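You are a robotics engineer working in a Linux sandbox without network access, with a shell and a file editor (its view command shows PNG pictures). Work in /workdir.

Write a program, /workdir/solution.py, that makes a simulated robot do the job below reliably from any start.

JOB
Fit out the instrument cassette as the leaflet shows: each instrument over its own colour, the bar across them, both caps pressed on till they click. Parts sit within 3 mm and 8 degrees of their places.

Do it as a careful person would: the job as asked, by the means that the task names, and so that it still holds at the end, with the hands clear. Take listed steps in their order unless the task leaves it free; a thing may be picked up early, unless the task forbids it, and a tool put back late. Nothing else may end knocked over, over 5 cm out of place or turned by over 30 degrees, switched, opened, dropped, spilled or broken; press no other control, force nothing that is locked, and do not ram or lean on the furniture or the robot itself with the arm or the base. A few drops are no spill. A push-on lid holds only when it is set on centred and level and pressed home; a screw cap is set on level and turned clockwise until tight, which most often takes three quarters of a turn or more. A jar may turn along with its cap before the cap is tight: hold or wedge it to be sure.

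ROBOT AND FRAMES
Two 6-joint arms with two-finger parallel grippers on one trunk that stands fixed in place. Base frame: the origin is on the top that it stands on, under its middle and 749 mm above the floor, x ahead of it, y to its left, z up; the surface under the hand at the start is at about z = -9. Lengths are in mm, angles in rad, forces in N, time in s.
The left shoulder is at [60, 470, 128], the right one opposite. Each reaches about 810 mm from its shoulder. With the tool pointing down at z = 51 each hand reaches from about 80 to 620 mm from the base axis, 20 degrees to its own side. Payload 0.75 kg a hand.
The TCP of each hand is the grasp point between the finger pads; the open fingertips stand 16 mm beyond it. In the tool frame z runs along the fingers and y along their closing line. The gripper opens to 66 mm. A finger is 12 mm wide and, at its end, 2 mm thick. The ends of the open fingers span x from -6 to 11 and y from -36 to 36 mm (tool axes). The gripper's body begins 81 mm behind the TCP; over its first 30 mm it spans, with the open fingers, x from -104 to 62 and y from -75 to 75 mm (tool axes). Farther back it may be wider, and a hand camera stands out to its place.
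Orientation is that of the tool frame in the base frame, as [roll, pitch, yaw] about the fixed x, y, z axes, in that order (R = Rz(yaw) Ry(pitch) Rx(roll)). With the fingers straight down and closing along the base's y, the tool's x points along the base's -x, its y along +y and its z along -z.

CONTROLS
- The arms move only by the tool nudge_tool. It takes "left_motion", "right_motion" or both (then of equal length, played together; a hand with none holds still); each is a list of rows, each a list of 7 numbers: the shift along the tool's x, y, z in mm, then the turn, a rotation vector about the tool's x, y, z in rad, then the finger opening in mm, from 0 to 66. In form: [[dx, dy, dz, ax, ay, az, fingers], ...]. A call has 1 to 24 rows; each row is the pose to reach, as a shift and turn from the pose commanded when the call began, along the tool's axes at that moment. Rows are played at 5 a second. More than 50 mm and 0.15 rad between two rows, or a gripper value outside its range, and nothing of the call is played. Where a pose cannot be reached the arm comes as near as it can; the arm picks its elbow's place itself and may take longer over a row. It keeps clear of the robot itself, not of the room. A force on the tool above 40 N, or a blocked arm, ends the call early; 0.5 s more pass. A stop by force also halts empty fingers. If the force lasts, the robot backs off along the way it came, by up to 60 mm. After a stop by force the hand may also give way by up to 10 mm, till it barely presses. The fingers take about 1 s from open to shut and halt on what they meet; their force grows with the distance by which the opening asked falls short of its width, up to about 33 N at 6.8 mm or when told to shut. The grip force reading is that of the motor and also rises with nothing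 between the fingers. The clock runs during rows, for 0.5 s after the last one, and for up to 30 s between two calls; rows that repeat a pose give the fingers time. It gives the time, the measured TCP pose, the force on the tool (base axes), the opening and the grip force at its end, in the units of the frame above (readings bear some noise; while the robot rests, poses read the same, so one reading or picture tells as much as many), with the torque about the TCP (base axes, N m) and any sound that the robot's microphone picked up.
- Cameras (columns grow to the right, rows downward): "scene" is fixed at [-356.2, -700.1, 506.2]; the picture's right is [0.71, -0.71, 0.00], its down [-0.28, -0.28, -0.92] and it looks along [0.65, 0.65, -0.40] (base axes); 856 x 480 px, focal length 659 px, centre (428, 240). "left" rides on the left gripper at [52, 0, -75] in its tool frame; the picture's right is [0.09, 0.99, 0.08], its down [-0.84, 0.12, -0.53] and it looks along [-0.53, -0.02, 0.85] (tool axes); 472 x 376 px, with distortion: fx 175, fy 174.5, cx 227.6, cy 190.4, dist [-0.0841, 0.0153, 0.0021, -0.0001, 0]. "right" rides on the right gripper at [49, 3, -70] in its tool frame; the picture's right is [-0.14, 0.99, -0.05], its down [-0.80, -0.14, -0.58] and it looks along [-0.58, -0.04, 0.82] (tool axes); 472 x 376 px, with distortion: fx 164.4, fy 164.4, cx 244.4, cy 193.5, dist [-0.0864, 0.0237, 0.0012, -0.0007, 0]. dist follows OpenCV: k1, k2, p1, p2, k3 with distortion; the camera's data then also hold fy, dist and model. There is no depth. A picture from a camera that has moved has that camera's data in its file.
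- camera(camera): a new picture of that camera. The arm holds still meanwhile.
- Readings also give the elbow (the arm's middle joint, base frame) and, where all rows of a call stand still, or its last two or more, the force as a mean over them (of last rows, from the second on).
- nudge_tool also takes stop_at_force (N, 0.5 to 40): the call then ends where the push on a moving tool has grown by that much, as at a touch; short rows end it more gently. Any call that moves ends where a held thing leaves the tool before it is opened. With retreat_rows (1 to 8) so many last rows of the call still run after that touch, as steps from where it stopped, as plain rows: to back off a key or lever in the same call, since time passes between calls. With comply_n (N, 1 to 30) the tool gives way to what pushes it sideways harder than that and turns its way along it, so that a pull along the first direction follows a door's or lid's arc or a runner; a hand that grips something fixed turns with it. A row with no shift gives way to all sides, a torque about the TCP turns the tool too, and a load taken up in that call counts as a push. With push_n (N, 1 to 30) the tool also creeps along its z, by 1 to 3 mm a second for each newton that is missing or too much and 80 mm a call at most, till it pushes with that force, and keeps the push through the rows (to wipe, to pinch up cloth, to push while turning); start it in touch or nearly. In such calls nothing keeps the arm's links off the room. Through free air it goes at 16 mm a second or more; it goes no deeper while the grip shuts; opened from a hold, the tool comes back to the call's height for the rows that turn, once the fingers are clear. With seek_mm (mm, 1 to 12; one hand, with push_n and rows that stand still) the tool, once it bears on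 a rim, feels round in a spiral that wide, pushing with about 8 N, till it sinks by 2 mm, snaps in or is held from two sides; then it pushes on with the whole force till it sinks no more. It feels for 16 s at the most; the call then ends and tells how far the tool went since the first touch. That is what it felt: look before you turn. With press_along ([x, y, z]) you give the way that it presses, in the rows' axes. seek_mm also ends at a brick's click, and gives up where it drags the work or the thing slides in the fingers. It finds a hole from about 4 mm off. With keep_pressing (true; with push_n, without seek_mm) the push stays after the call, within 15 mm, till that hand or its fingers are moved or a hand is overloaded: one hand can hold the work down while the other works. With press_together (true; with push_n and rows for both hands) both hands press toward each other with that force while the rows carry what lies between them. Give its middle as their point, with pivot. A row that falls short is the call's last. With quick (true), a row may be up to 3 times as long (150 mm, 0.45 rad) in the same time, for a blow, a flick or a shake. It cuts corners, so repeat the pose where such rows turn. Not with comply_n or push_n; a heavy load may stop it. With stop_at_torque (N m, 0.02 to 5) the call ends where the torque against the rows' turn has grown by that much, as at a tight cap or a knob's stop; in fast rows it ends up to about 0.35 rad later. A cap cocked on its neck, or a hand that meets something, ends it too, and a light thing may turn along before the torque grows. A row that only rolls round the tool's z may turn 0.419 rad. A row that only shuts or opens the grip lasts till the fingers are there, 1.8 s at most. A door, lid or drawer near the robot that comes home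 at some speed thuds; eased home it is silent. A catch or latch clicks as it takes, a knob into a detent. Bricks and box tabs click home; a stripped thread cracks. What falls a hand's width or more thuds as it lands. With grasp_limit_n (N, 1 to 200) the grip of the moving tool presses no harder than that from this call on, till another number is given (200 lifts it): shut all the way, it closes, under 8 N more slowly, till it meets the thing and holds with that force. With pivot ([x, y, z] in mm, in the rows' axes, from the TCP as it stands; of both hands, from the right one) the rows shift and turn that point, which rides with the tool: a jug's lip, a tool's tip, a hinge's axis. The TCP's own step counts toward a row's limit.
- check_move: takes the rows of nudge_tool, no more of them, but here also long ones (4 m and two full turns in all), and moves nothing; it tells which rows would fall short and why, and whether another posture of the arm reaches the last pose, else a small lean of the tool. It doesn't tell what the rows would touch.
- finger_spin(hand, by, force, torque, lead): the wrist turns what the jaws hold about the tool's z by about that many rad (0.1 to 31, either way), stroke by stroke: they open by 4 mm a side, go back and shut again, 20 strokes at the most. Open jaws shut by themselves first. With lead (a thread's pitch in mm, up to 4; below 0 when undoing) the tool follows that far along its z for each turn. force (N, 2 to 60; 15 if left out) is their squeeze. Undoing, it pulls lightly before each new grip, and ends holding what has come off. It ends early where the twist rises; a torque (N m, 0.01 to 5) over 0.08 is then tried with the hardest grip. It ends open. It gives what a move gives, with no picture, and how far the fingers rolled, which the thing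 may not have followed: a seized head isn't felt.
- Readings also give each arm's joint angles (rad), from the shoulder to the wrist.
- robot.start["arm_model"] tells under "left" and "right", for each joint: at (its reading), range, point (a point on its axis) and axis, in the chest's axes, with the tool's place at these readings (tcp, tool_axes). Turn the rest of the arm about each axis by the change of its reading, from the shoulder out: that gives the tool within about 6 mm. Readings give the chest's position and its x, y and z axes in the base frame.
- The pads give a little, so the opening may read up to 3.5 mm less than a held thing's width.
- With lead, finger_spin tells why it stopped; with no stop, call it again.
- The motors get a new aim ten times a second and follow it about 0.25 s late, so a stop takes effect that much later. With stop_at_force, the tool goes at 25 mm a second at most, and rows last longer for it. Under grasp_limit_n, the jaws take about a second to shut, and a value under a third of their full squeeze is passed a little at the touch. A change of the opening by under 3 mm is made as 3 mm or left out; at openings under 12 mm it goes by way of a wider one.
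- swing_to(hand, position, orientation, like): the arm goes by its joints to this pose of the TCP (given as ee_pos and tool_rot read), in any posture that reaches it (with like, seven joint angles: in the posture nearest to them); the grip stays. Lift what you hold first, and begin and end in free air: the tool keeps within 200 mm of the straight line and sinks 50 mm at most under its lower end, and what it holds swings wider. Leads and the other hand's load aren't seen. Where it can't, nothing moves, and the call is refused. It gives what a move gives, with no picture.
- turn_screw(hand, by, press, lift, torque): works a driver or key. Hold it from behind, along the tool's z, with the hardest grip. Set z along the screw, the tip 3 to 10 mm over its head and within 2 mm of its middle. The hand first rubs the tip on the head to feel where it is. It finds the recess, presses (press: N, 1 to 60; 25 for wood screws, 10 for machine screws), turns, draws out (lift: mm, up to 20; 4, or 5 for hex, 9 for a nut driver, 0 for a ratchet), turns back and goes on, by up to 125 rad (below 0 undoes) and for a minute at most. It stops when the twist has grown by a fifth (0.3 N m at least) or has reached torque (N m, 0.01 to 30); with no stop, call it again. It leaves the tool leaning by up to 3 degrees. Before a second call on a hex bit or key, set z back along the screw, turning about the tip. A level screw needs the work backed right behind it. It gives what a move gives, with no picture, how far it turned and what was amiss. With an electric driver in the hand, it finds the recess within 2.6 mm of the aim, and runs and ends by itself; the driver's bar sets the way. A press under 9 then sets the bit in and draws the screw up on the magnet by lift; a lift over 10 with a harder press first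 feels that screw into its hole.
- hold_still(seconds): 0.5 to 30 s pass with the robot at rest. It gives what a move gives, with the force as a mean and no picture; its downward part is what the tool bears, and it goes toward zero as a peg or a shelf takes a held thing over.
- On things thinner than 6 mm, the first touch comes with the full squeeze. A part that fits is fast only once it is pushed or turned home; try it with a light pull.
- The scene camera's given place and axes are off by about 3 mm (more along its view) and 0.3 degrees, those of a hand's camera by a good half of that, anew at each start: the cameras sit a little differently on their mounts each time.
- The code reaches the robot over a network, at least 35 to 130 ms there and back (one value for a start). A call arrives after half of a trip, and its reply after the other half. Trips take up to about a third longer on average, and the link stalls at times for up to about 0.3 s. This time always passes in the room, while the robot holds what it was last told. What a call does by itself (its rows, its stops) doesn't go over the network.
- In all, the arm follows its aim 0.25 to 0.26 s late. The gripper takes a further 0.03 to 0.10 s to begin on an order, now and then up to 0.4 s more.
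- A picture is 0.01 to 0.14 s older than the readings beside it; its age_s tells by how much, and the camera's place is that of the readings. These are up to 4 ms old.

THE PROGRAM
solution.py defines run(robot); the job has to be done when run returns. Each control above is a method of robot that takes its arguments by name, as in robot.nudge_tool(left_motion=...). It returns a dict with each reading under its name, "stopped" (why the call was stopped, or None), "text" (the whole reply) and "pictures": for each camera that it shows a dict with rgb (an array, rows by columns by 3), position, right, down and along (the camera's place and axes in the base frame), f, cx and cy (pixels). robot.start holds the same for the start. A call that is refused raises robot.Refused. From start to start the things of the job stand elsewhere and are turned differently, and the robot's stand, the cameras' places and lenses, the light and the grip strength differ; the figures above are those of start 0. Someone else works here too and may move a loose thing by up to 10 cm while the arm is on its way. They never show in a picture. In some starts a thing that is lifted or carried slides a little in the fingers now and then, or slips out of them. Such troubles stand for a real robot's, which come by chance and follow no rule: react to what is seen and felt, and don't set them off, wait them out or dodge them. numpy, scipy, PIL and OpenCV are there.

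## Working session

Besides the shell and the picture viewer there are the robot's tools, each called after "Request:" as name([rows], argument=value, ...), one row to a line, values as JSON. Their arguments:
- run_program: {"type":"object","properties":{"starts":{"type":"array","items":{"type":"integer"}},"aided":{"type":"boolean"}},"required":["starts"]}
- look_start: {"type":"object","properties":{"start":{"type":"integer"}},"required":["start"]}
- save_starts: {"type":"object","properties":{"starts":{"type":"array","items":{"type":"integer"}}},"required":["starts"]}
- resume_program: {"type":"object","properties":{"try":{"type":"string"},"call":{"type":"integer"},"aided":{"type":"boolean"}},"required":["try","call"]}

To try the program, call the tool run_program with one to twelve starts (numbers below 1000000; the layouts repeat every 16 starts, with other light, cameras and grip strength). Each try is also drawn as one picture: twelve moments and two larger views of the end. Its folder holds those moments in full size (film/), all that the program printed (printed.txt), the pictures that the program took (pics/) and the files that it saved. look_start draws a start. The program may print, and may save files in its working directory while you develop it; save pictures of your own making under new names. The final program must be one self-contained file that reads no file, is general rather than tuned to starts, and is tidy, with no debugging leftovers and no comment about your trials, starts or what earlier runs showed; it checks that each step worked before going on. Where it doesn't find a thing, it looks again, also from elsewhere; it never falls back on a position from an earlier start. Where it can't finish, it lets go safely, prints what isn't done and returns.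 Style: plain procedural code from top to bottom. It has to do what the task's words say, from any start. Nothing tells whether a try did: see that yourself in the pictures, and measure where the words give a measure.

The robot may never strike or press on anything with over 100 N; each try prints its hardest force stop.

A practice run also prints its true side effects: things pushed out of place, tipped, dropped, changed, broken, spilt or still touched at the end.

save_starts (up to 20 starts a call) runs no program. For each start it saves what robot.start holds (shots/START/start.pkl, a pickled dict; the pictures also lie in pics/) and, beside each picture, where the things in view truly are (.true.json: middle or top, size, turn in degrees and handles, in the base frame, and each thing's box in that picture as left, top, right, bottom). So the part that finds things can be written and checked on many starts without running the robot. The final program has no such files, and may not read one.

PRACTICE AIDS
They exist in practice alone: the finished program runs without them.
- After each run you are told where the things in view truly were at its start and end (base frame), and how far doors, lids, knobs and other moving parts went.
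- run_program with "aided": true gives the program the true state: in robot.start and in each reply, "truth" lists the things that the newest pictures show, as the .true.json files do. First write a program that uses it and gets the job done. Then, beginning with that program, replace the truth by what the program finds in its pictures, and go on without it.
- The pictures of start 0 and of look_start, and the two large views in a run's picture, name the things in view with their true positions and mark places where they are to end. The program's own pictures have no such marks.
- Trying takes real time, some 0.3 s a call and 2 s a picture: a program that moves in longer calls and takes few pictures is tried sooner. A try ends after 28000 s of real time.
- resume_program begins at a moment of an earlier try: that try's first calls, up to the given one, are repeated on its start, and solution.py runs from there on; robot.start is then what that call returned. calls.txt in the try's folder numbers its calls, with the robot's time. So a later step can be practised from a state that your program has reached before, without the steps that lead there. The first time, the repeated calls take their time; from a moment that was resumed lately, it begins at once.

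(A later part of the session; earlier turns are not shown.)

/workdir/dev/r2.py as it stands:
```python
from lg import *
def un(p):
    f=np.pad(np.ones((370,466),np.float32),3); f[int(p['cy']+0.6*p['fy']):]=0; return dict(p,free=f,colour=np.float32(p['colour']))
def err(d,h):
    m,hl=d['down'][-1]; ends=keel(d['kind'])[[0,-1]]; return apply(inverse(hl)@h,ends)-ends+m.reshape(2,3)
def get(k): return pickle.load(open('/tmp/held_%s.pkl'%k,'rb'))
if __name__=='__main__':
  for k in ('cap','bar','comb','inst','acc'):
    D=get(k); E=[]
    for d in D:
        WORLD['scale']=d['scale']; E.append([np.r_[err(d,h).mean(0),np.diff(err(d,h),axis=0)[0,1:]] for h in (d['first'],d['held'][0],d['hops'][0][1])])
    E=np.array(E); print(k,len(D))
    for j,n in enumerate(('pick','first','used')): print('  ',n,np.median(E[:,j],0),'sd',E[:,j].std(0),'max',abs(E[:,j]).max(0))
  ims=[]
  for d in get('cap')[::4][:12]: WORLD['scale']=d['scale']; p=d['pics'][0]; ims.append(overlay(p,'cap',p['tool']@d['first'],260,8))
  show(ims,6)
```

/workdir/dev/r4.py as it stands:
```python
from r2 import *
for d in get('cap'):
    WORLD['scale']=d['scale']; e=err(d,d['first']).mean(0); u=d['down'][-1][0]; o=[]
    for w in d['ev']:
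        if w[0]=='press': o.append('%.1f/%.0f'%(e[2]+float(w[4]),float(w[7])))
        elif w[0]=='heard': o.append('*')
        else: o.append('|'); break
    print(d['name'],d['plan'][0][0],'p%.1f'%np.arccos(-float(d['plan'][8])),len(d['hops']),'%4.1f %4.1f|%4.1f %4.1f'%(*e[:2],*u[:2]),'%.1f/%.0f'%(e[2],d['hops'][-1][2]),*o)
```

```bash
cd /workdir/dev; python3 r3.py 37; python3 r4.py; grep -E "leaflet|edge" ../runs/037_start89/notes.txt; awk '/==== disp/{f=1} f' ../runs/037_start89/notes.txt | cut -c1-130 | head -30; for s in 73 75 91; do grep -E " (plan|grip) " ../runs/037_start$s/notes.txt | tr -d '[]' | awk '$2=="plan"{c=$4} $2=="grip"{printf "%s:%s/%s ",c,$3,$4}'; echo; done; awk '/==== bar/{f=1} /==== cap/{f=0} f' ../runs/037_start61/notes.txt | grep -E "plan|grip|held|hop|down|near|over"| cut -c1-110 | head -40
```

```text
37:61 l p0.5 1 -1.2 -1.0|-1.2 -1.0 0.5/6 0.3/14 -0.2/20 -1.1/22 -2.3/20 -2.8/23 -4.4/24 |
37:61 l p2.7 1 -0.2  0.5|-0.2  0.5 1.4/7 1.1/13 1.0/16 * -0.2/18
37:66 l p0.0 1  0.1  0.2| 0.1  0.2 -0.1/6 -2.2/15 -5.2/15 |
37:66 l p2.1 1  0.9 -1.2| 0.9 -1.2 0.3/14 -0.3/14 -0.6/17 -0.7/18 * -2.2/18
37:67 l p0.5 1 -0.4 -0.3|-0.4 -0.3 0.7/6 0.5/18 -1.0/17 * -2.2/21
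37:67 l p2.1 1  1.0 -0.7| 1.0 -0.7 1.2/6 0.8/14 0.4/14 -0.2/18 * -0.9/18
37:73 l p1.0 1  0.1  0.6| 0.1  0.6 0.2/6 * -0.1/11
37:73 r p1.1 1 -0.3 -0.4|-0.3 -0.4 0.8/6 0.7/9 0.5/14 * -0.7/18
37:75 l p2.5 1 -1.0  0.5|-1.0  0.5 -0.3/4 -0.3/14 -0.4/17 * -1.6/25
37:75 l p0.7 1 -0.2 -0.3|-0.2 -0.3 0.5/8 0.3/13 0.1/15 0.0/17 -0.1/15 -0.0/14 -0.2/18 * -1.2/18
37:76 l p2.6 1  0.7  0.2| 0.7  0.2 -0.6/8 *
37:76 l p0.6 1 -0.6  0.4|-0.6  0.4 0.2/5 0.2/13 0.2/16 * -0.8/16
37:91 l p1.0 2  0.0 -1.1| 0.0 -1.1 0.1/7 -1.0/16 -1.2/21 -1.0/21 * -1.9/24
37:91 l p1.1 2  0.9 -0.4| 0.9 -0.4 2.2/8 2.0/11 1.9/14 1.6/16 1.6/15 1.4/19 1.5/19 1.3/18 * 0.5/20
98 leaflet 384 422 [524.08   0.13   0.59] [-272.07  233.75] 279.22
149 edge 0.09 [372.12 560.38] -0.13
149 ==== dispenser
162 over 36 [ 0.13 -0.11  0.01] 0.94
162 plan right 7.71 [-7.25  0.   28.62] [ 0.45  0.   -0.89] [-0.89  0.   -0.45]
165 near 37 [4.61 0.08 0.01] 0.03
165 SETBACK the dispenser has moved
165 ==== dispenser
172 cassette 38 (array([0, 0]), array([-45.,   0.]), 353) [np.int64(321)] [-0.14 -0.43 -0.13] [0.67 0.12 0.77]
172 travel [ 5.21 15.  ]
189 lies 39 [ 594.16 -283.32    0.26] [ 0. -0.  1.] 0.79
189 travel [-0.01 15.  ]
210 lies 43 [ 594.39 -283.4     0.45] [-0.  0.  1.] 0.74
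268 spot dispenser 0.77@594,-282 0.37@388,98 0.32@461,133
282 lies 61 [ 594.33 -283.46    0.55] [ 0. -0.  1.] 0.75
282 spot dispenser 0.37@388,98 0.32@461,133 0.32@384,71
305 lies 65 [347.61 -84.55  16.85] [ 0.  1. -0.] 0.74
333 lies 69 [443.66 -76.36   4.12] [-0. -0.  1.] 0.51
333 spot dispenser 0.32@461,133 0.32@384,71 0.24@30,579
357 lies 73 [440.68 -29.15  19.42] [ 0.02 -0.07  1.  ] 0.86
383 lies 77 [318.69 -97.47   3.72] [0. 0. 1.] 0.72
442 spot dispenser 0.76@594,-283 0.32@388,70 0.29@581,-290
456 lies 95 [ 594.53 -283.24    0.42] [ 0. -0.  1.] 0.77
468 cpu 57.61
10.25:30.8/25.89 0.:19.6/20.03 0.58:26./27.55 0.4:14./14.95 0.3:18.8/18.95 4.04:18.2/18.95 
0.59:26.2/26.9 6.19:21.3/20.81 1.34:27.3/28.63 1.39:14.3/15.53 1.16:18.2/19.7 1.75:18.2/19.7 
0.59:26.2/26.95 14.88:21.3/20.85 2.04:27.3/28.68 1.43:14.6/15.56 0.27:19.2/19.73 2.23:18.1/19.73 
263 over 57 [-1.34 -0.94 -0.29] 0.79
263 plan right 0.6 [-41.71   0.    20.62] [ 0.17  0.   -0.99] [-0.99  0.   -0.17]
266 near 58 [-5.08 -0.25  0.03] 0.79
270 grip 14.1 15.15 [ 0.23  0.38 -0.2 ]
272 held 59 [  1.33   0.35  -1.29  -1.84 -10.6   -7.91] 0.31 0.84
276 held 60 [-0.25  0.11 -0.93  1.86  7.47  1.16] 0.81 0.8
277 held 61 [-1.06  0.09 -1.18 -7.24 12.15  2.5 ] 0.79 0.78
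279 hop 0 [0. 0.] [ 0.95 -0.84 21.38  0.94 -0.16 22.79] [ 7.9 11.  18.2]
283 hop 1 [-0.38  0.2 ] [ 0.59 -0.15 21.27  0.59 -0.25 23.09] [-4.9 -7.3 11. ]
284 held 62 [-0.76  0.04 -0.77 -6.74 -4.27 11.51] 0.31 0.78
288 hop 2 [-0.61  0.28] [ 0.33 -1.06 21.71  0.31 -0.65 24.27] [ 8.7  9.8 18.6]
291 hop 3 [-0.74  0.62] [ 0.35 -0.53 21.86  0.34 -0.98 23.85] [ 8.6  8.7 17.1]
292 held 63 [ 0.23  0.04 -0.68  0.81 -2.3   2.84] 0.71 0.8
295 hop 4 [-1.37  0.84] [ 0.41  0.94 21.72  0.4   2.07 23.74] [ 8.8 11.4 18.2]
298 hop 5 [-0.64 -0.09] [-0.12 -1.78 21.65 -0.13 -1.54 23.59] [ 8.3 11.1 18. ]
299 held 64 [ 0.29 -0.1   0.   10.97  2.65 -0.4 ] 0.75 0.75
302 hop 6 [-1.17  1.63] [-0.33  0.44 21.68 -0.34  0.51 24.03] [ 9.5 12.4 18. ]
306 hop 7 [-1.36  0.05] [-0.79 -1.91 21.31 -0.81 -1.95 24.05] [ 7.4 11.  18.7]
308 held 65 [ 0.29  0.02 -1.55 -9.44 13.97  4.41] 0.73 0.8
310 hop 8 [0.28 1.74] [ 1.26  0.73 21.32  1.25  1.16 23.36] [ 8.8 11.6 18.1]
314 hop 9 [-1.98  1.6 ] [-1.21 -0.04 21.35 -1.22 -0.88 23.34] [ 8.9 12.3 17.3]
315 held 66 [ 0.35  0.06 -1.49 -7.23  9.87  1.45] 0.81 0.8
317 hop 10 [-0.25  0.31] [ 0.94 -0.05 20.99  0.93  0.14 23.82] [-3.7 -6.  10.9]
321 hop 11 [-0.54  2.36] [ 0.21  0.75 21.23  0.21  1.23 22.26] [ 7.3  9.  16.8]
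365 over 72 [ 0.01 -0.17  0.04] 0.77
365 plan right 0.66 [41.71 -0.   20.62] [-0.17  0.   -0.99] [ 0.99 -0.   -0.17]
368 near 73 [-0.66  0.12  0.18] 0.75
372 grip 14.1 15.15 [-1.51 -0.41 -0.06]
374 held 74 [ 0.13  0.32 -0.07  4.59  2.63 -3.78] 0.86 0.94
381 held 75 [-0.07  0.05 -0.59 -1.86  3.75  2.51] 0.86 0.9
383 held 76 [-0.16  0.08 -1.33 -7.72  9.5   3.11] 0.85 0.88
384 hop 0 [0. 0.] [ 0.42 -0.9   9.9   0.41 -0.27 11.73] [-2.2 -4.8  3.7]
386 held 77 [-0.08  0.06 -0.83 -0.33  4.17  2.82] 0.65 0.67
386 down [-0.83 -0.41  1.08 -0.83  0.51  0.54] [ 9.5 11.7 14.8]
```

View /workdir/runs/037_start89/film.png

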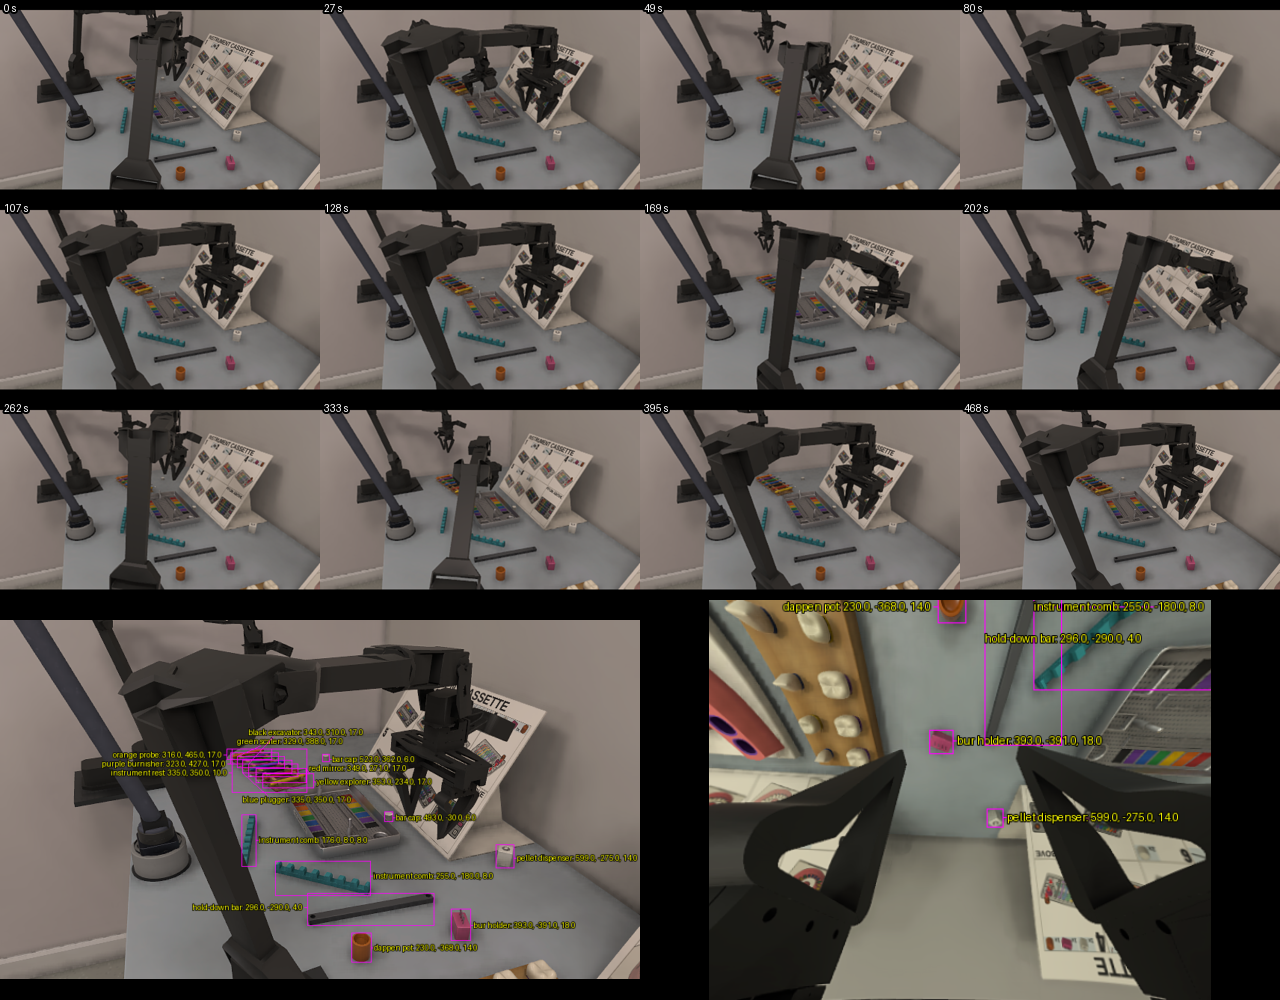

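```bash
cd /workdir && ls src dev && wc -l src/*.py && cat src/95_test.py && cat src/50_obstacles.py
```

```text
dev:
a1.py
a10.py
a11.py
a12.py
a13.py
a2.py
a3.py
a4.py
a5.py
a6.py
a7.py
a8.py
a9.py
b1.py
b2.py
b3.py
b4.py
bar.pkl
bars.pkl
base.py
c0.py
c1.py
c2.py
c3.py
c3b.py
c4.py
c5.py
c6.py
c7.py
c8.py
c9.py
cal.pkl
cal2.pkl
cal3.pkl
cam.py
chk.pkl
d1.py
d2.py
d3.py
d4.py
d5.py
d6.py
droptest.txt
e1.py
e2.py
e3.py
e4.py
e5.py
ed.py
f1.py
f2.py
f3.py
f4.py
f5.py
f6.py
f7.py
f8.py
f9.py
fits.py
fv.py
g1.py
g2.py
g3.py
g4.py
g5.py
g6.py
g7.py
h1.py
h10.py
h11.py
h12.py
h13.py
h14.py
h2.py
h3.py
h4.py
h5.py
h6.py
h7.py
h8.py
h9.py
harness.py
k1.py
k2.py
k3.py
k4.py
k5.py
k6.py
kin.py
lay.py
lg.py
lint.py
lying.pkl
mont.py
mosaic.npy
n.sh
p6.pkl
plot.py
pv.py
q1.py
q2.py
q3.py
q4.py
q5.py
q6.py
q7.py
q7a.txt
q7b.txt
q8.py
q9.py
r1.py
r2.py
r3.py
r4.py
r5.py
r6.py
r7.py
r8.py
sm.py
sol.py
solution_035_final.py
src_023
src_026
src_033
src_034
survey_snip.txt
t_cap.sh

src:
00_head.py
10_geometry.py
20_motion.py
30_camera.py
40_cassette.py
50_obstacles.py
55_outline.py
60_parts.py
65_plan.py
68_look.py
70_handle.py
90_run.py
95_test.py
  104 src/00_head.py
  121 src/10_geometry.py
  124 src/20_motion.py
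   96 src/30_camera.py
  219 src/40_cassette.py
  205 src/50_obstacles.py
  138 src/55_outline.py
  208 src/60_parts.py
  195 src/65_plan.py
  129 src/68_look.py
  232 src/70_handle.py
  110 src/90_run.py
    9 src/95_test.py
 1890 total


true_find_again = find_again  #DBG
def find_again(part):  #DBG
    if WORLD["reply"]["time_s"] > 1300: raise RuntimeError("time")  #DBG
    return true_find_again(part)  #DBG
true_prepare = prepare  #DBG
def prepare():  #DBG
    return true_prepare()[9:]  #DBG
# ---------------------------------------------------------------- obstacles

def stereo_points(first, second):
    """World points of the corners that two pictures from nearby places share."""
    greys = [cv2.cvtColor(picture["rgb"], cv2.COLOR_RGB2GRAY) for picture in (first, second)]
    corners = cv2.goodFeaturesToTrack(greys[0], 900, 0.01, 4)
    if corners is None:
        return np.zeros((0, 3))
    origin, ray = first["view"][:3, 3], rays(first, corners) @ first["view"][:3, :3].T
    guess = pixels_of(second, origin + 330 * ray).astype(np.float32)
    tracked, found, _ = cv2.calcOpticalFlowPyrLK(*greys, corners, guess[:, None].copy(), winSize=(11, 11),
                                                 maxLevel=2, flags=cv2.OPTFLOW_USE_INITIAL_FLOW)
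    other = rays(second, tracked) @ second["view"][:3, :3].T
    across = np.cross(ray, other)
    depth = (np.cross(second["view"][:3, 3] - origin, other) * across).sum(1) / (length(across) ** 2 + 1e-12)
    points = origin + ray * depth[:, None]
    miss = length(pixels_of(second, points) - tracked[:, 0])
    return points[(found[:, 0] > 0) & (miss < 0.6) & (depth > 140) & (depth < 600)]


def find_leaflets(points):
    """The leaning sheets among these points, each as the corners of a wedge that holds it."""
    points = points[(points[:, 2] > 45) & (points[:, 2] < 330) & (points[:, 0] > 380)]
    chance, wedges = np.random.default_rng(0), []
    while len(points) >= 25:
        terms, sheet = np.c_[np.ones(len(points)), points[:, 1:]], np.zeros(len(points), bool)
        for _ in range(400):
            three = chance.choice(len(points), 3, replace=False)
            plane = np.linalg.lstsq(terms[three], points[three, 0], rcond=None)[0]
            on = abs(terms @ plane - points[:, 0]) < 10
            ys = np.sort(points[on, 1])
            gaps = ys[:-1][np.diff(ys) > 70] + 1
            on &= np.searchsorted(gaps, points[:, 1]) == np.searchsorted(gaps, points[three[0], 1])
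            if abs(plane[1]) < 0.8 and -0.1 < plane[2] < 1 and on.sum() > sheet.sum():
                sheet = on
        if sheet.sum() < 25:
            break
        plane = np.linalg.lstsq(terms[sheet], points[sheet, 0], rcond=None)[0]
        ends = points[sheet, 1].min() - 25, points[sheet, 1].max() + 25
        wedges.append([(plane @ (1, y, z) + back, y, z) for y in ends for z in (0, 300) for back in (0, 300)])
        note("leaflet", sheet.sum(), len(points), plane, np.array(ends), points[sheet, 2].max())  #DBG
        points = points[(points[:, 1] < ends[0]) | (points[:, 1] > ends[1])]
    return wedges


def look_ahead(hand):
    """Stereo points of what stands behind the work area on this hand's side."""
    side, pictures = SIDES[hand], []
    for y in (-25, -55):
        follow(hand, [pointing_down((360, y + 210 * side, 190), lean=(-1.05, 0))])
        pictures.append(look(hand))
    park(hand)
    return stereo_points(*pictures)


def table_edge(pictures):
    """A frame on the table's left edge, from the sharpest long line in these pictures."""
    best = 0, pose()
    for yaw in np.arange(-0.2, 0.2, 0.008):
        frame, ys = pose((300, 0, 0), (0, 0, yaw)), np.arange(520, 800, MAP_CELL)
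        grid, steps, total = apply(frame, np.dstack(np.meshgrid(range(-300, 260, 8), ys, 0))), 0, 1e-3
        for colours, weights in overhead_views(pictures, grid):
            shades = np.log(np.maximum(colours, 0) + 0.2) @ SHADES
            weights = weights[3:] * (weights[:-3] > 0) * np.any(grid[:-3, :, :2] > (185, 590), axis=2)
            steps += (np.clip(shades[3:] - shades[:-3], -0.1, 0.1) * weights[..., None]).sum(1)
            total += weights.sum(1)
        strength = length(steps) / (total + 0.3 * total.max())
        best = max(best, (strength.max(), frame @ pose((0, ys[strength.argmax()] + 3, 0))), key=lambda b: b[0])
    note("edge", best[0], best[1][:2, 3], yaw_of(best[1]))  #DBG
    return best[1]


def find_walls(pictures):
    """The walls to the left and ahead, as corners of boxes. They stand clear of the table and all on it."""
    edge = table_edge(pictures)
    inside = [apply(inverse(edge), part["place"][:3, 3]) + 58 for part in WORLD["parts"]]
    inside += [apply(inverse(edge), corner) - (17, 60, 0) for wedge in WORLD["leaflets"] for corner in wedge[2::4]]
    x, y, _ = np.max(inside + [(200, 14, 0)], axis=0)
    return [apply(edge, box((2000, 2000, 2000), shift)) for shift in ((0, y + 1000, -500), (x + 1000, -500, -500))]


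def fixtures():
    """The walls, the leaflets, the robot's pole and the bases of its arms, each as corners of a hull."""
    ring = np.exp(2j * np.pi * (np.arange(8) + 0.5) / 8)
    columns = [(0, 62, 150), (0, 35, 700)]
    columns += [(complex(*shoulder(hand)[:2]), *size) for hand in SIDES for size in ((106, 20), (72, 190))]
    columns = [[(c.real, c.imag, z) for c in centre + radius * ring for z in (0, top)]
               for centre, radius, top in columns]
    return WORLD["walls"] + WORLD["leaflets"] + columns


def rack_rails(parts):
    """The two rails on which the instruments lie side by side, each as corners of a box."""
    places = [part["place"] for part in parts if part["kind"] in INSTRUMENTS]
    if len(places) < 3:
        return []
    middles = np.array([place[:3, 3] for place in places])
    rack = min(places, key=lambda place: abs(apply(inverse(place), middles)[:, 0]).sum())
    across = apply(inverse(rack), middles)[:, 1]
    size, middle = (14, np.ptp(across) + 40, 9.5), (across.min() + across.max()) / 2
    return [apply(rack, box(size, (x * WORLD["scale"], middle, 0))) for x in (-40, 40)]


def cassette_box(size, shift=(0, 0, -FLOOR_HEIGHT)):
    return apply(WORLD["cassette"], box(size, shift) * WORLD["scale"])


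def occupied(but=None):
    """The hulls of the fixtures, the cassette and the known parts."""
    parts = [extent(part["kind"], part["place"], 3) for part in WORLD["parts"] if part is not but]
    return fixtures() + [cassette_box((296, 186, 23))] + parts


def note_obstacles(but=None):
    """Note the faces of all that the hand must miss, and how much extra room each one needs."""
    hulls = [extent(part["kind"], part["place"]) for part in WORLD["parts"] if part is not but]
    hulls += WORLD["rails"]
    hulls += [cassette_box(size, (x, 0, 0)) for x in POSTS for size in ((12, 12, BAR_SEAT), (8, 8, POST_TOP))]
    hulls += [cassette_box((5, 179, 23), (141.5 * side, 0, 0)) for side in (-1, 1)]
    hulls += [cassette_box((288, 5, 23), (0, 87 * side, 0)) for side in (-1, 1)]
    WORLD["obstacles"] = [(ConvexHull(hull), room) for group, room in ((hulls, 0), (fixtures(), 7)) for hull in group]


@functools.lru_cache(maxsize=None)
def hand_points(opening):
    """Points on the fingers and on the body of the hand, in its tool frame."""
    fingers = []
    for z in (*range(16, -30, -5), -38, -52, -68):
        spans = np.reshape([np.interp(-z, -FINGER[:, 0], column) for column in FINGER.T[1:]], (2, 2))
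        xs, ys = (np.linspace(a, b, 2 + int((b - a) / (7 if z > -30 else 20))) for a, b in spans)
        fingers += [(x, side * (opening / 2 + y), z) for side in (-1, 1) for x in xs for y in ys]
    body = [point for spans in HAND_BODY
            for point in itertools.product(*(np.linspace(a, b, 2 + (b - a) // 45) for a, b in spans))]
    return np.array(fingers), np.array(body)


def clearance(hand, tool, opening, load=()):
    """The room, up to 15 mm, that is left round the hand and the points of a load in it."""
    fingers, body = (apply(tool, points) for points in hand_points(round(opening)))
    q = joints_for(hand, tool)
    elbow = apply(pose(shoulder(hand), (0, 0, q[0])) @ pose(turn=(0, q[1], 0)), [(-22, -30, 320), (-22, 30, 320)])
    points = np.vstack([fingers, body, elbow, apply(tool, np.reshape(load, (-1, 3)))])
    guarded = apply(forward_kinematics(hand, q), KEEP_OUT[:, :3]) - (*shoulder(hand)[:2], 50)
    guarded[:, 2] = np.maximum(guarded[:, 2], 0)
    room = min(15, body[:, 2].min() - 20, *(length(guarded) - KEEP_OUT[:, 3] - 5))
    WORLD["tight"] = "wall/table"  #DBG
    low, high = points.min(0) - 25, points.max(0) + 25
    for hull, extra in WORLD["obstacles"]:
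        if np.all(hull.min_bound < high) and np.all(hull.max_bound > low):
            if (points @ hull.equations[:, :3].T + hull.equations[:, 3]).max(1).min() - extra < room: WORLD["tight"] = str(np.r_[hull.min_bound, hull.max_bound].astype(int)) + str((points @ hull.equations[:, :3].T + hull.equations[:, 3]).max(1).argmin()) + "/%d/%d" % (len(fingers), len(fingers) + len(body))  #DBG
            room = min(room, (points @ hull.equations[:, :3].T + hull.equations[:, 3]).max(1).min() - extra)
    return room


def keel(kind):
    """Points along the middle of a part's underside, from end to end."""
    return np.outer(np.linspace(-0.5, 0.5, 12), size_of(kind) * (1, 0, 0))


def travel(hand, goal, opening=None):
    """Go from a pose clear of the table to another, by the plainest way that is free."""
    if ARMS[hand]["adrift"]:
        renew_command(hand)
    start, width = tool_pose(hand), WORLD["reply"][hand + "_gripper_width"]
    load, routes = ARMS[hand]["load"], []
    load = apply(load["held"], keel(load["part"]["kind"])) if load else ()
    for height in (0, 110, 160):
        ends = [drawn_in(hand, raised(end, max(height - end[2, 3], 0))) for end in (start, goal)]
        middle = (ends[0][:3, 3] + ends[1][:3, 3]) / 2
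        detours = [[drawn_in(hand, pose((x, min(middle[1], 380), middle[2]) - end[:3, 3]) @ end) for end in ends]
                   for x in (330, 250)]
        routes += [ends[:1] + detour + ends[1:] if height else detour for detour in [[]] + detours]
    rooms = []
    for route in routes:
        knots = [joints_for(hand, tool) for tool in (start, *route, goal)]
        steps = [q for a, b in zip(knots, knots[1:])
                 for q in np.linspace(a, b, 2 + int(length((a - b) * (9, 9, 9, 4, 4, 3))))]
        room = [clearance(hand, tool_pose(hand, q), max(width, opening or 0), load) for q in steps]
        rooms.append(min(room) if all(reachable(hand, tool, 0.02) for tool in route) else min(room) - 30)
        if rooms[-1] > min(8, room[0] - 2, room[-1] - 2):
            break
    if len(rooms) > 1 or rooms[0] < 8: note("travel", np.array(rooms))  #DBG
    if max(rooms) < 0: clearance(hand, tool_pose(hand, steps[np.argmin(room)]), max(width, opening or 0), load); note("tight", np.argmin(room), len(room), np.array(room)[[0, -1]], WORLD["tight"], start[:3, 3], goal[:3, 3])  #DBG
    if max(rooms) < min(-20, room[0] - 2):
        raise Setback(f"the {hand} arm has no free way")
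    follow(hand, routes[np.argmax(rooms)] + [goal], opening)


def parking(hand):
    return pointing_down((320, 370 * SIDES[hand], 210))


def park(hand):
    """Take a hand that is clear of the table to its own side."""
    travel(hand, parking(hand), WIDE_OPEN)
    renew_command(hand)


def take_turn(hand):
    """Get the other hand out of the way."""
    if WORLD["working"] != hand:
        park(WORLD["working"])
    WORLD["working"] = hand
```

```bash
cd /workdir && cat src/65_plan.py src/68_look.py
```

```text
# ---------------------------------------------------------------- planning

def grips_of(kind):
    """Ways to hold a part: cost, fingertips' place on it, yaw of the hand, width held."""
    size, ways = size_of(kind), (0, np.pi)
    if kind in INSTRUMENTS:
        return [(abs(x) / 30, (x, 0, -2.5), yaw, size[1]) for x in (0, -12, 12, -23, 23) for yaw in ways]
    if kind == "comb":
        return [(abs(x * np.cos(yaw) + 2) / 10 - 1.1, (x * WORLD["scale"], 0, 8), yaw, size[1])
                for x in TEETH for yaw in ways]
    if kind == "bar":
        return [(abs(x - 39) / 25, (-x * np.cos(yaw), 0, 4), yaw, size[1]) for x in TEETH for yaw in ways]
    if kind == "bur holder":
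        return [(1.5 * (i % 2), (0, 0, 12), i * np.pi / 2, size[1 - i % 2]) for i in range(4)]
    count, height = {"dispenser": (4, 12), "pot": (12, 13), "cap": (12, 3)}[kind]
    return [(0, (0, 0, height), 2 * np.pi * i / count, size[1]) for i in range(count)]


def turned_copies(kind, place):
    """The poses in which a part looks the same as in this one."""
    count = 1 if kind in INSTRUMENTS else {"dispenser": 4, "pot": 12, "cap": 12}.get(kind, 2)
    return [place @ pose(turn=(0, 0, 2 * np.pi * i / count)) for i in range(count)]


def overlook(hand, part, tool, shift=(0, 0, 0)):
    """A free pose, as like this one of the tool as may be, from which its camera takes in a part."""
    middle, size = middle_of(part["kind"], part["place"]), size_of(part["kind"])[0]
    leans = {(0, 0): 0.5, (-0.35, 0): 1, (0.6, 0): 5, (0.5, -0.3): 5, (0.5, 0.3): 5, (0, -0.5): 5, (-0.4, -0.4): 5}
    aims = [(0, pose(middle - tool[:3, 3]) @ tool)]
    aims += [(rank + cost, pointing_down(middle, yaw_of(tool) + np.pi + turn, lean))
             for rank, turn in enumerate((0, 0.7, -0.7, 1.5, -1.5, 3.1)) for lean, cost in leans.items()]
    best = parking(hand), np.inf
    for (cost, aim), share in itertools.product(sorted(aims, key=lambda aim: aim[0]), (1, 0.6, 0.2)):
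        if best[1] < cost + 0.5:
            break
        wanted = aim @ pose(np.multiply(shift, share) + (0.25 * size - 20, 0, -90 - 0.3 * size))
        stand = drawn_in(hand, wanted)
        cramped = max(10 - clearance(hand, stand, WIDE_OPEN), 0) + 100 * (not reachable(hand, stand))
        cost += cramped + cramped ** 2 / 10 + length(stand[:3, 3] - wanted[:3, 3]) / 20 + 4 * (1 - share)
        if cost < best[1] and (stand[0, 3] > 280 or robot_agrees(hand, [stand], WIDE_OPEN)):
            best = stand, cost
    return best[0]


def strain(hand, tool, opening, least=-4):
    """The cost of being near joint limits or obstacles at a pose and above it; inf if too near."""
    joints = np.array([joints_for(hand, raised(tool, height)) for height in (0, 60)])
    margin = np.minimum(joints - JOINT_LOW, JOINT_HIGH - joints).min()
    if margin < 0.07:
        return np.inf
    room = np.inf
    for height in (0, 8, 16, 30):
        room = min(room, clearance(hand, raised(tool, height), opening))
        if room < least:
            return np.inf
    return 6 * max(0, 0.35 - margin) + 0.15 * max(0, 8 - room) + 2 * max(0, 1.5 - room)


def robot_agrees(hand, poses, opening):
    """Whether the robot, which keeps clear of its own body, would go through these poses."""
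    if "robot" not in WORLD: return True  #DBG
    knots = [joints_for(hand, tool) for tool in (parking(hand), *poses)]
    path = [*np.linspace(ARMS[hand]["command"], knots[0], 4)[1:-1], *np.linspace(*knots[:2], 5), *knots[2:]]
    reply = WORLD["robot"].check_move(**rows_for(hand, path, opening))
    if reply.get(hand + " hand would fall short"): note("refused", reply["text"][:120])  #DBG
    return not reply.get(hand + " hand would fall short")


def upright_options(part):
    """Ways to come at an upright part: cost, the tool's pose on it before and after gripping, width, gap.

    A part that is not a rod tips to follow fingers that lean sideways.
    """
    rod = part["kind"] in INSTRUMENTS
    for (cost, spot, yaw, width), pitch, lean in itertools.product(grips_of(part["kind"]), PITCHES, LEANS):
        tips = pointing_down(np.add(spot, (0, 0, 5 * abs(pitch) + max(0, 1 - apply(part["place"], spot)[2]))), yaw)
        back, pivot = pose(turn=(0, pitch, 0)) @ pose((0, 0, -TCP_TO_TIP)), 8 * rod
        leaning = (raised(tips, 0.4 * width * abs(lean) * (not rod))
                   @ pose((0, 0, -pivot), (lean, 0, 0)) @ pose((0, 0, pivot)) @ back)
        cost += 5 * pitch ** 2 + 1.5 * max(0, -pitch) + (5 * abs(lean) if rod else 9 * abs(lean) ** 0.5)
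        yield {"cost": cost, "approach": leaning, "grip": leaning if rod else tips @ back,
               "width": width, "gap": PICK_GAP, "rest": pose()}


def righting_options(part):
    """Ways to take up a part that has fallen over and rest it on an edge, from where it tips toward upright.

    The hand leans one way to grip and the other way to let go. A long part that cannot be
    gripped lengthwise is rolled over sideways.
    """
    kind, size, place = part["kind"], size_of(part["kind"]), part["place"]
    corners = np.vstack(shape_of(kind)[0])
    by_tooth = kind == "comb" and place[2, 2] > -0.6
    spots = [np.multiply((x, 0, 16.5), WORLD["scale"]) for x in TEETH[1:5]] if by_tooth else [size * (0, 0, 0.5)]
    for spot, quarter in itertools.product(spots, range(4)):
        base = pointing_down(spot, quarter * np.pi / 2)
        if kind in LONG and not by_tooth:
            tips = pointing_down(apply(place, spot) + (0, 0, 3), yaw_of(place) + np.pi * (quarter // 2))
            swings = [(inverse(place) @ tips, (0.78 * (-1) ** quarter, 0, 0), 0)]
        elif abs((place @ base)[2, 1]) < 0.4 and (quarter % 2 or not by_tooth):
            plumb = np.arctan2(-(place @ base)[2, 0], -(place @ base)[2, 2])
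            swings = [(base @ pose(turn=(0, plumb - np.sign(plumb) * lean, 0)),
                       (0, np.sign(plumb) * min(1.25 - lean, abs(plumb) - lean, 0.8), 0), 20 * (lean - 0.6) ** 2)
                      for lean in (0, 0.25, 0.45, 0.6, 0.75)]
        else:
            continue
        for tips, turn, cost in swings:
            grip = tips @ pose((0, 0, 3 - TCP_TO_TIP))
            rest = pointing_down((0, 0, 0)) @ pose(turn=turn) @ inverse(grip)
            rest = pose(turn=(0, 0, -yaw_of(rest))) @ pose(-middle_of(kind, rest)) @ rest
            width = 13 * WORLD["scale"] if by_tooth else np.ptp(apply(inverse(grip), corners)[:, 1])
            yield {"cost": cost + abs(spot[0]) / 10, "approach": grip, "grip": grip, "width": width,
                   "gap": NARROW_GAP if by_tooth else PICK_GAP, "rest": raised(rest, -apply(rest, corners)[:, 2].min())}


def plan_move(part, places):
    """The best way for one hand to take a part to one of these poses, or None. Fresh grips are preferred."""
    best, targets = {"cost": np.inf}, [copy for place in places for copy in turned_copies(part["kind"], place)]
    options = list(upright_options(part) if upright(part["place"]) else righting_options(part))
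    for option, tried in itertools.product(options, part["tried"]):
        option["cost"] += 2 * (length((option["grip"] - tried)[:3, :3].ravel()) < 0.3)
    options += [dict(option, gap=NARROW_GAP, cost=option["cost"] + 3) for option in options]
    for option, hand in itertools.product(sorted(options, key=lambda option: option["cost"]), SIDES):
        if option["cost"] > best["cost"] - 0.3:
            break
        pick, width, opening = part["place"] @ option["approach"], option["width"], option["width"] + option["gap"]
        if option["cost"] + strain(hand, pick, opening) >= best["cost"] - 0.05:
            continue
        cost = option["cost"] + max(strain(hand, pick, closing) for closing in np.linspace(opening, width + 1, 3))
        costs = [cost + strain(hand, target @ option["rest"] @ option["grip"], width + RELEASE_GAP,
                               least=0 if len(part["tried"]) < 4 else -3) for target in targets]
        if min(costs) < best["cost"] - 0.05 and robot_agrees(hand, [raised(pick, 60), pick], opening):
            target = targets[np.argmin(costs)] @ option["rest"]
            best = dict(option, part=part, hand=hand, cost=min(costs), target=target)
    return best if "hand" in best else None


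def floor_plan(but):
    """The sides of the outlines of all that stands on the table but one part."""
    return [ConvexHull(np.array(hull)[:, :2]).equations for hull in occupied(but) + WORLD["rails"]]


def room_at(outlines, points):
    """How far each of these points is from the nearest outline."""
    return np.min([(points[:, :2] @ sides[:, :2].T + sides[:, 2]).max(1) for sides in outlines], axis=0)


def free_places(part, near):
    """A few poses on the bare table with room all round the part, as near to a point as there are."""
    outlines, places = floor_plan(but=part), []
    spots = itertools.product(range(160, 450, 20), range(-320, 401, 20))
    for spot in sorted(spots, key=lambda spot: length(np.subtract(spot, near))):
        if len(places) < 12 and all(length(place[:2, 3] - spot) > 70 for place in places):
            for yaw in np.arange(4) * np.pi / 4 if size_of(part["kind"])[0] > 30 else (0, np.pi / 4):
                place = pose((*spot, 0), (0, 0, yaw))
                if room_at(outlines, apply(place, keel(part["kind"]))).min() > 42:
                    places.append(place)
    return places


def plan_slide(part):
    """A way to slide a part to a roomier spot, or None. The fingers bear on its rear, so that it does not tip."""
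    kind, place, outlines, options = part["kind"], part["place"], floor_plan(but=part), []
    top = np.r_[middle_of(kind, place)[:2], apply(place, box(size_of(kind)))[:, 2].max()]
    ways = sorted(circle(SLIDE), key=lambda way: -room_at(outlines, np.linspace(top, top + way, 6)).sum())[:3]
    for hand, yaw, pitch, lean in itertools.product(SIDES, np.arange(0, 6.2, 0.13), PITCHES, (0, 0.6, -0.6, 0.7, -0.7)):
        tool = pointing_down(top, yaw) @ pose(turn=(lean, 0, 0)) @ pose(turn=(0, pitch, 0))
        fingers = apply(tool, hand_points(0)[0])
        touching = fingers[fingers[:, 2] < fingers[:, 2].min() + 0.3].mean(0)
        for way in ways if reachable(hand, tool) else ():
            start = pose(top - touching - 0.36 * size_of(kind)[1] * way / SLIDE) @ tool
            cost = lean ** 2 + pitch ** 2 + strain(hand, start, SLIDE_GAP, least=-5)
            if cost < np.inf:
                options.append((cost + strain(hand, pose(way) @ start, 0), hand, start, way))
    for cost, hand, start, way in sorted(options, key=lambda option: option[0]):
        if cost < np.inf and robot_agrees(hand, [raised(start, 60), raised(start, -3), pose(way) @ start], 0):
            grip = inverse(place) @ start
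            return {"part": part, "hand": hand, "cost": cost, "approach": grip, "grip": grip, "way": way}
    return None


def plan_step(part, seat):
    """A move that takes a part into a seat or else to a handier place on the table, or None."""
    note_obstacles(but=part)
    target = WORLD["cassette"] @ seat
    plan = upright(part["place"]) and plan_move(part, [target])
    if plan:
        return dict(plan, seat=inverse(WORLD["cassette"]) @ plan["target"])
    plan = plan_move(part, free_places(part, target[:2, 3] - (170, 0)))
    if plan:
        return dict(plan, cost=plan["cost"] + 30)
    plan = plan_slide(part)
    return plan and dict(plan, cost=plan["cost"] + 60)


# ---------------------------------------------------------------- looking

def table_views(variant):
    """Pictures of the whole table from both hands. Each variant has stations of its own."""
    leaflet = min([corner[0] for wedge in WORLD["leaflets"] for corner in wedge[2::4]], default=np.inf)
    pictures, farthest = [], max(leaflet - 150, 390)
    for hand, side in SIDES.items():
        take_turn(hand)
        stations = [(300, 400, -1.9 if side > 0 else 2.9), (220, 230, 3.3), (220, 130, 2.6),
                    (320, 120, 0), (420, 270, 0), (440, 380, -0.5 if side > 0 else 0)]
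        for x, y, yaw in stations:
            station = min(x, farthest), (y - 35 * variant) * side, 230 - 25 * abs(variant)
            travel(hand, drawn_in(hand, pointing_down(station, -yaw * side)), WIDE_OPEN)
            pictures.append(look(hand))
        park(hand)
        pictures.append(look(hand))
    return pictures


def survey(kinds):
    """Note where these parts lie, looking again from elsewhere for any that do not show."""
    for variant, least in ((0, 0.45), (1, 0.4), (-1, 0.25)):
        missing = collections.Counter(kinds) - collections.Counter(part["kind"] for part in WORLD["parts"])
        if missing:
            pictures = table_views(variant)
            found = spot_parts(pictures, missing.elements(), occupied(), least)
            WORLD["parts"] += [{"kind": kind, "place": place, "support": 0.85, "tried": []} for kind, place in found]
    WORLD.update(rails=rack_rails(WORLD["parts"]), walls=find_walls(pictures[:len(pictures) // 2]))
    LOG.append(("world", pickle.dumps({k: WORLD[k] for k in ("rails", "walls", "parts", "leaflets")})))  #DBG


def track_cassette(picture):
    """Update the cassette's pose, and that of all in it, from a picture; whether it showed."""
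    view = locate_cassette(picture)
    if view is not None:
        seen = picture["view"] @ inverse(view)
        note("cassette", picture["id"], picture["votes"], picture["fit"], (inverse(WORLD["cassette"]) @ seen)[:3, 3], 1000 * turn_of(inverse(WORLD["cassette"]) @ seen))  #DBG
        WORLD["cassette"] = seen
        for part in WORLD["parts"]:
            if "seat" in part:
                part["place"] = seen @ part["seat"]
    else: note("no cassette", picture["id"])  #DBG
    return view is not None


def find_cassette(hand):
    """See from above where the cassette is now."""
    for x, y in ((-40, 50), (-40, 130), (-40, -30), (-110, 50)):
        stand = pointing_down(WORLD["cassette"][:3, 3] + (x, y * SIDES[hand], 120))
        travel(hand, drawn_in(hand, stand), WIDE_OPEN)
        if track_cassette(look(hand)):
            return
    raise RuntimeError("the cassette was not found")


def view_of(part, hand, tool, shift=(0, 0, 0)):
    """A picture of a part from above this pose of the tool."""
    travel(hand, overlook(hand, part, tool, shift), WIDE_OPEN)
    return look(hand)


def ring_views(kind, place):
    """Pictures of a part's place from four sides, taken by the nearer hand."""
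    middle = middle_of(kind, place)
    hand = "left" if middle[1] > 0 else "right"
    tools = [pointing_down(middle, yaw_of(place) + quarter * np.pi / 2) for quarter in range(4)]
    take_turn(hand)
    return [view_of({"kind": kind, "place": place}, hand, tool, (100 - 0.25 * size_of(kind)[0], 0, 0))
            for tool in sorted(tools, key=lambda tool: joints_for(hand, tool)[5])]


def look_over(part, hand, tool):
    """Measure a loose part from above."""
    kind, picture = part["kind"], view_of(part, hand, tool)
    place, support = best_fit([picture], kind, nearby(kind, part["place"]), freedom(kind, part["place"]))
    note("over", picture["id"], (inverse(part["place"]) @ place)[:3, 3], support)  #DBG
    LOG.append(("fit", picture["id"], kind, place, "over"))  #DBG
    if support < min(0.7, part["support"] - 0.15 - 0.15 * (not upright(place))):
        raise Setback(f"the {kind} is not where it was")
    part["place"] = place


def examine(kind, rough, taken):
    """Pose, support and pictures of a part near a rough pose; one that lies well off it gets a second look."""
    for _ in range(2):
        pictures = ring_views(kind, rough)
        place, support = how_it_lies(pictures, kind, rough, taken)
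        note("lies", pictures[0]["id"], place[:3, 3], place[2, :3], support)  #DBG
        LOG.extend(("fit", picture["id"], kind, place, "lies", rough) for picture in pictures)  #DBG
        if support < 0.4 or length(place[:3, 3] - rough[:3, 3]) < (120 if support > 0.85 else 60):
            break
        rough = place
    return place, support, pictures


def sightings(kind, last, taken):
    """Rough poses at which a part may lie: its last one, then whatever looks like it on the table."""
    yield last
    for variant in (0, 1):
        pictures, refuted = table_views(variant), []
        for _ in range(3):
            for _, rough in spot_parts(pictures, [kind], taken + refuted, 0.15):
                yield rough
                refuted.append(extent(kind, rough, 3))


def find_again(part):
    """Search for a part that has been moved or has fallen, and note how it lies; whether it sits in its seat."""
    kind, last, seat, finds = part["kind"], part["place"], part.pop("seat", None), []
    taken = fixtures() + [extent(other["kind"], other["place"]) for other in WORLD["parts"]
                          if other is not part and (other["kind"] == kind or other["kind"] in WHITE and kind in WHITE)]
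    for rough in sightings(kind, last, taken):
        finds.append(examine(kind, rough, taken))
        place, support, pictures = max(finds, key=lambda find: find[1] - surprise(find[0], last))
        at_seat = seat is not None and length(place[:3, 3] - last[:3, 3]) < 25
        if support - surprise(place, last) > (0.5 if at_seat else 0.75 - 0.1 * (kind == "bar")):
            break
    if support < 0.5:
        raise RuntimeError(f"the {kind} was not found")
    if kind in INSTRUMENTS and length(place[:3, 3] - last[:3, 3]) > 25:
        place = right_way_round(pictures, kind, place)
    elif kind in INSTRUMENTS and place[:3, 0] @ last[:3, 0] < 0:
        place = place @ pose(turn=(0, 0, np.pi))
    part.update(place=place, support=np.clip(part["support"] - 0.1, 0.5, support))
    if seat is not None and kind != "cap" and sits(kind, place, seat):
        part["seat"] = seat
    return "seat" in part
```

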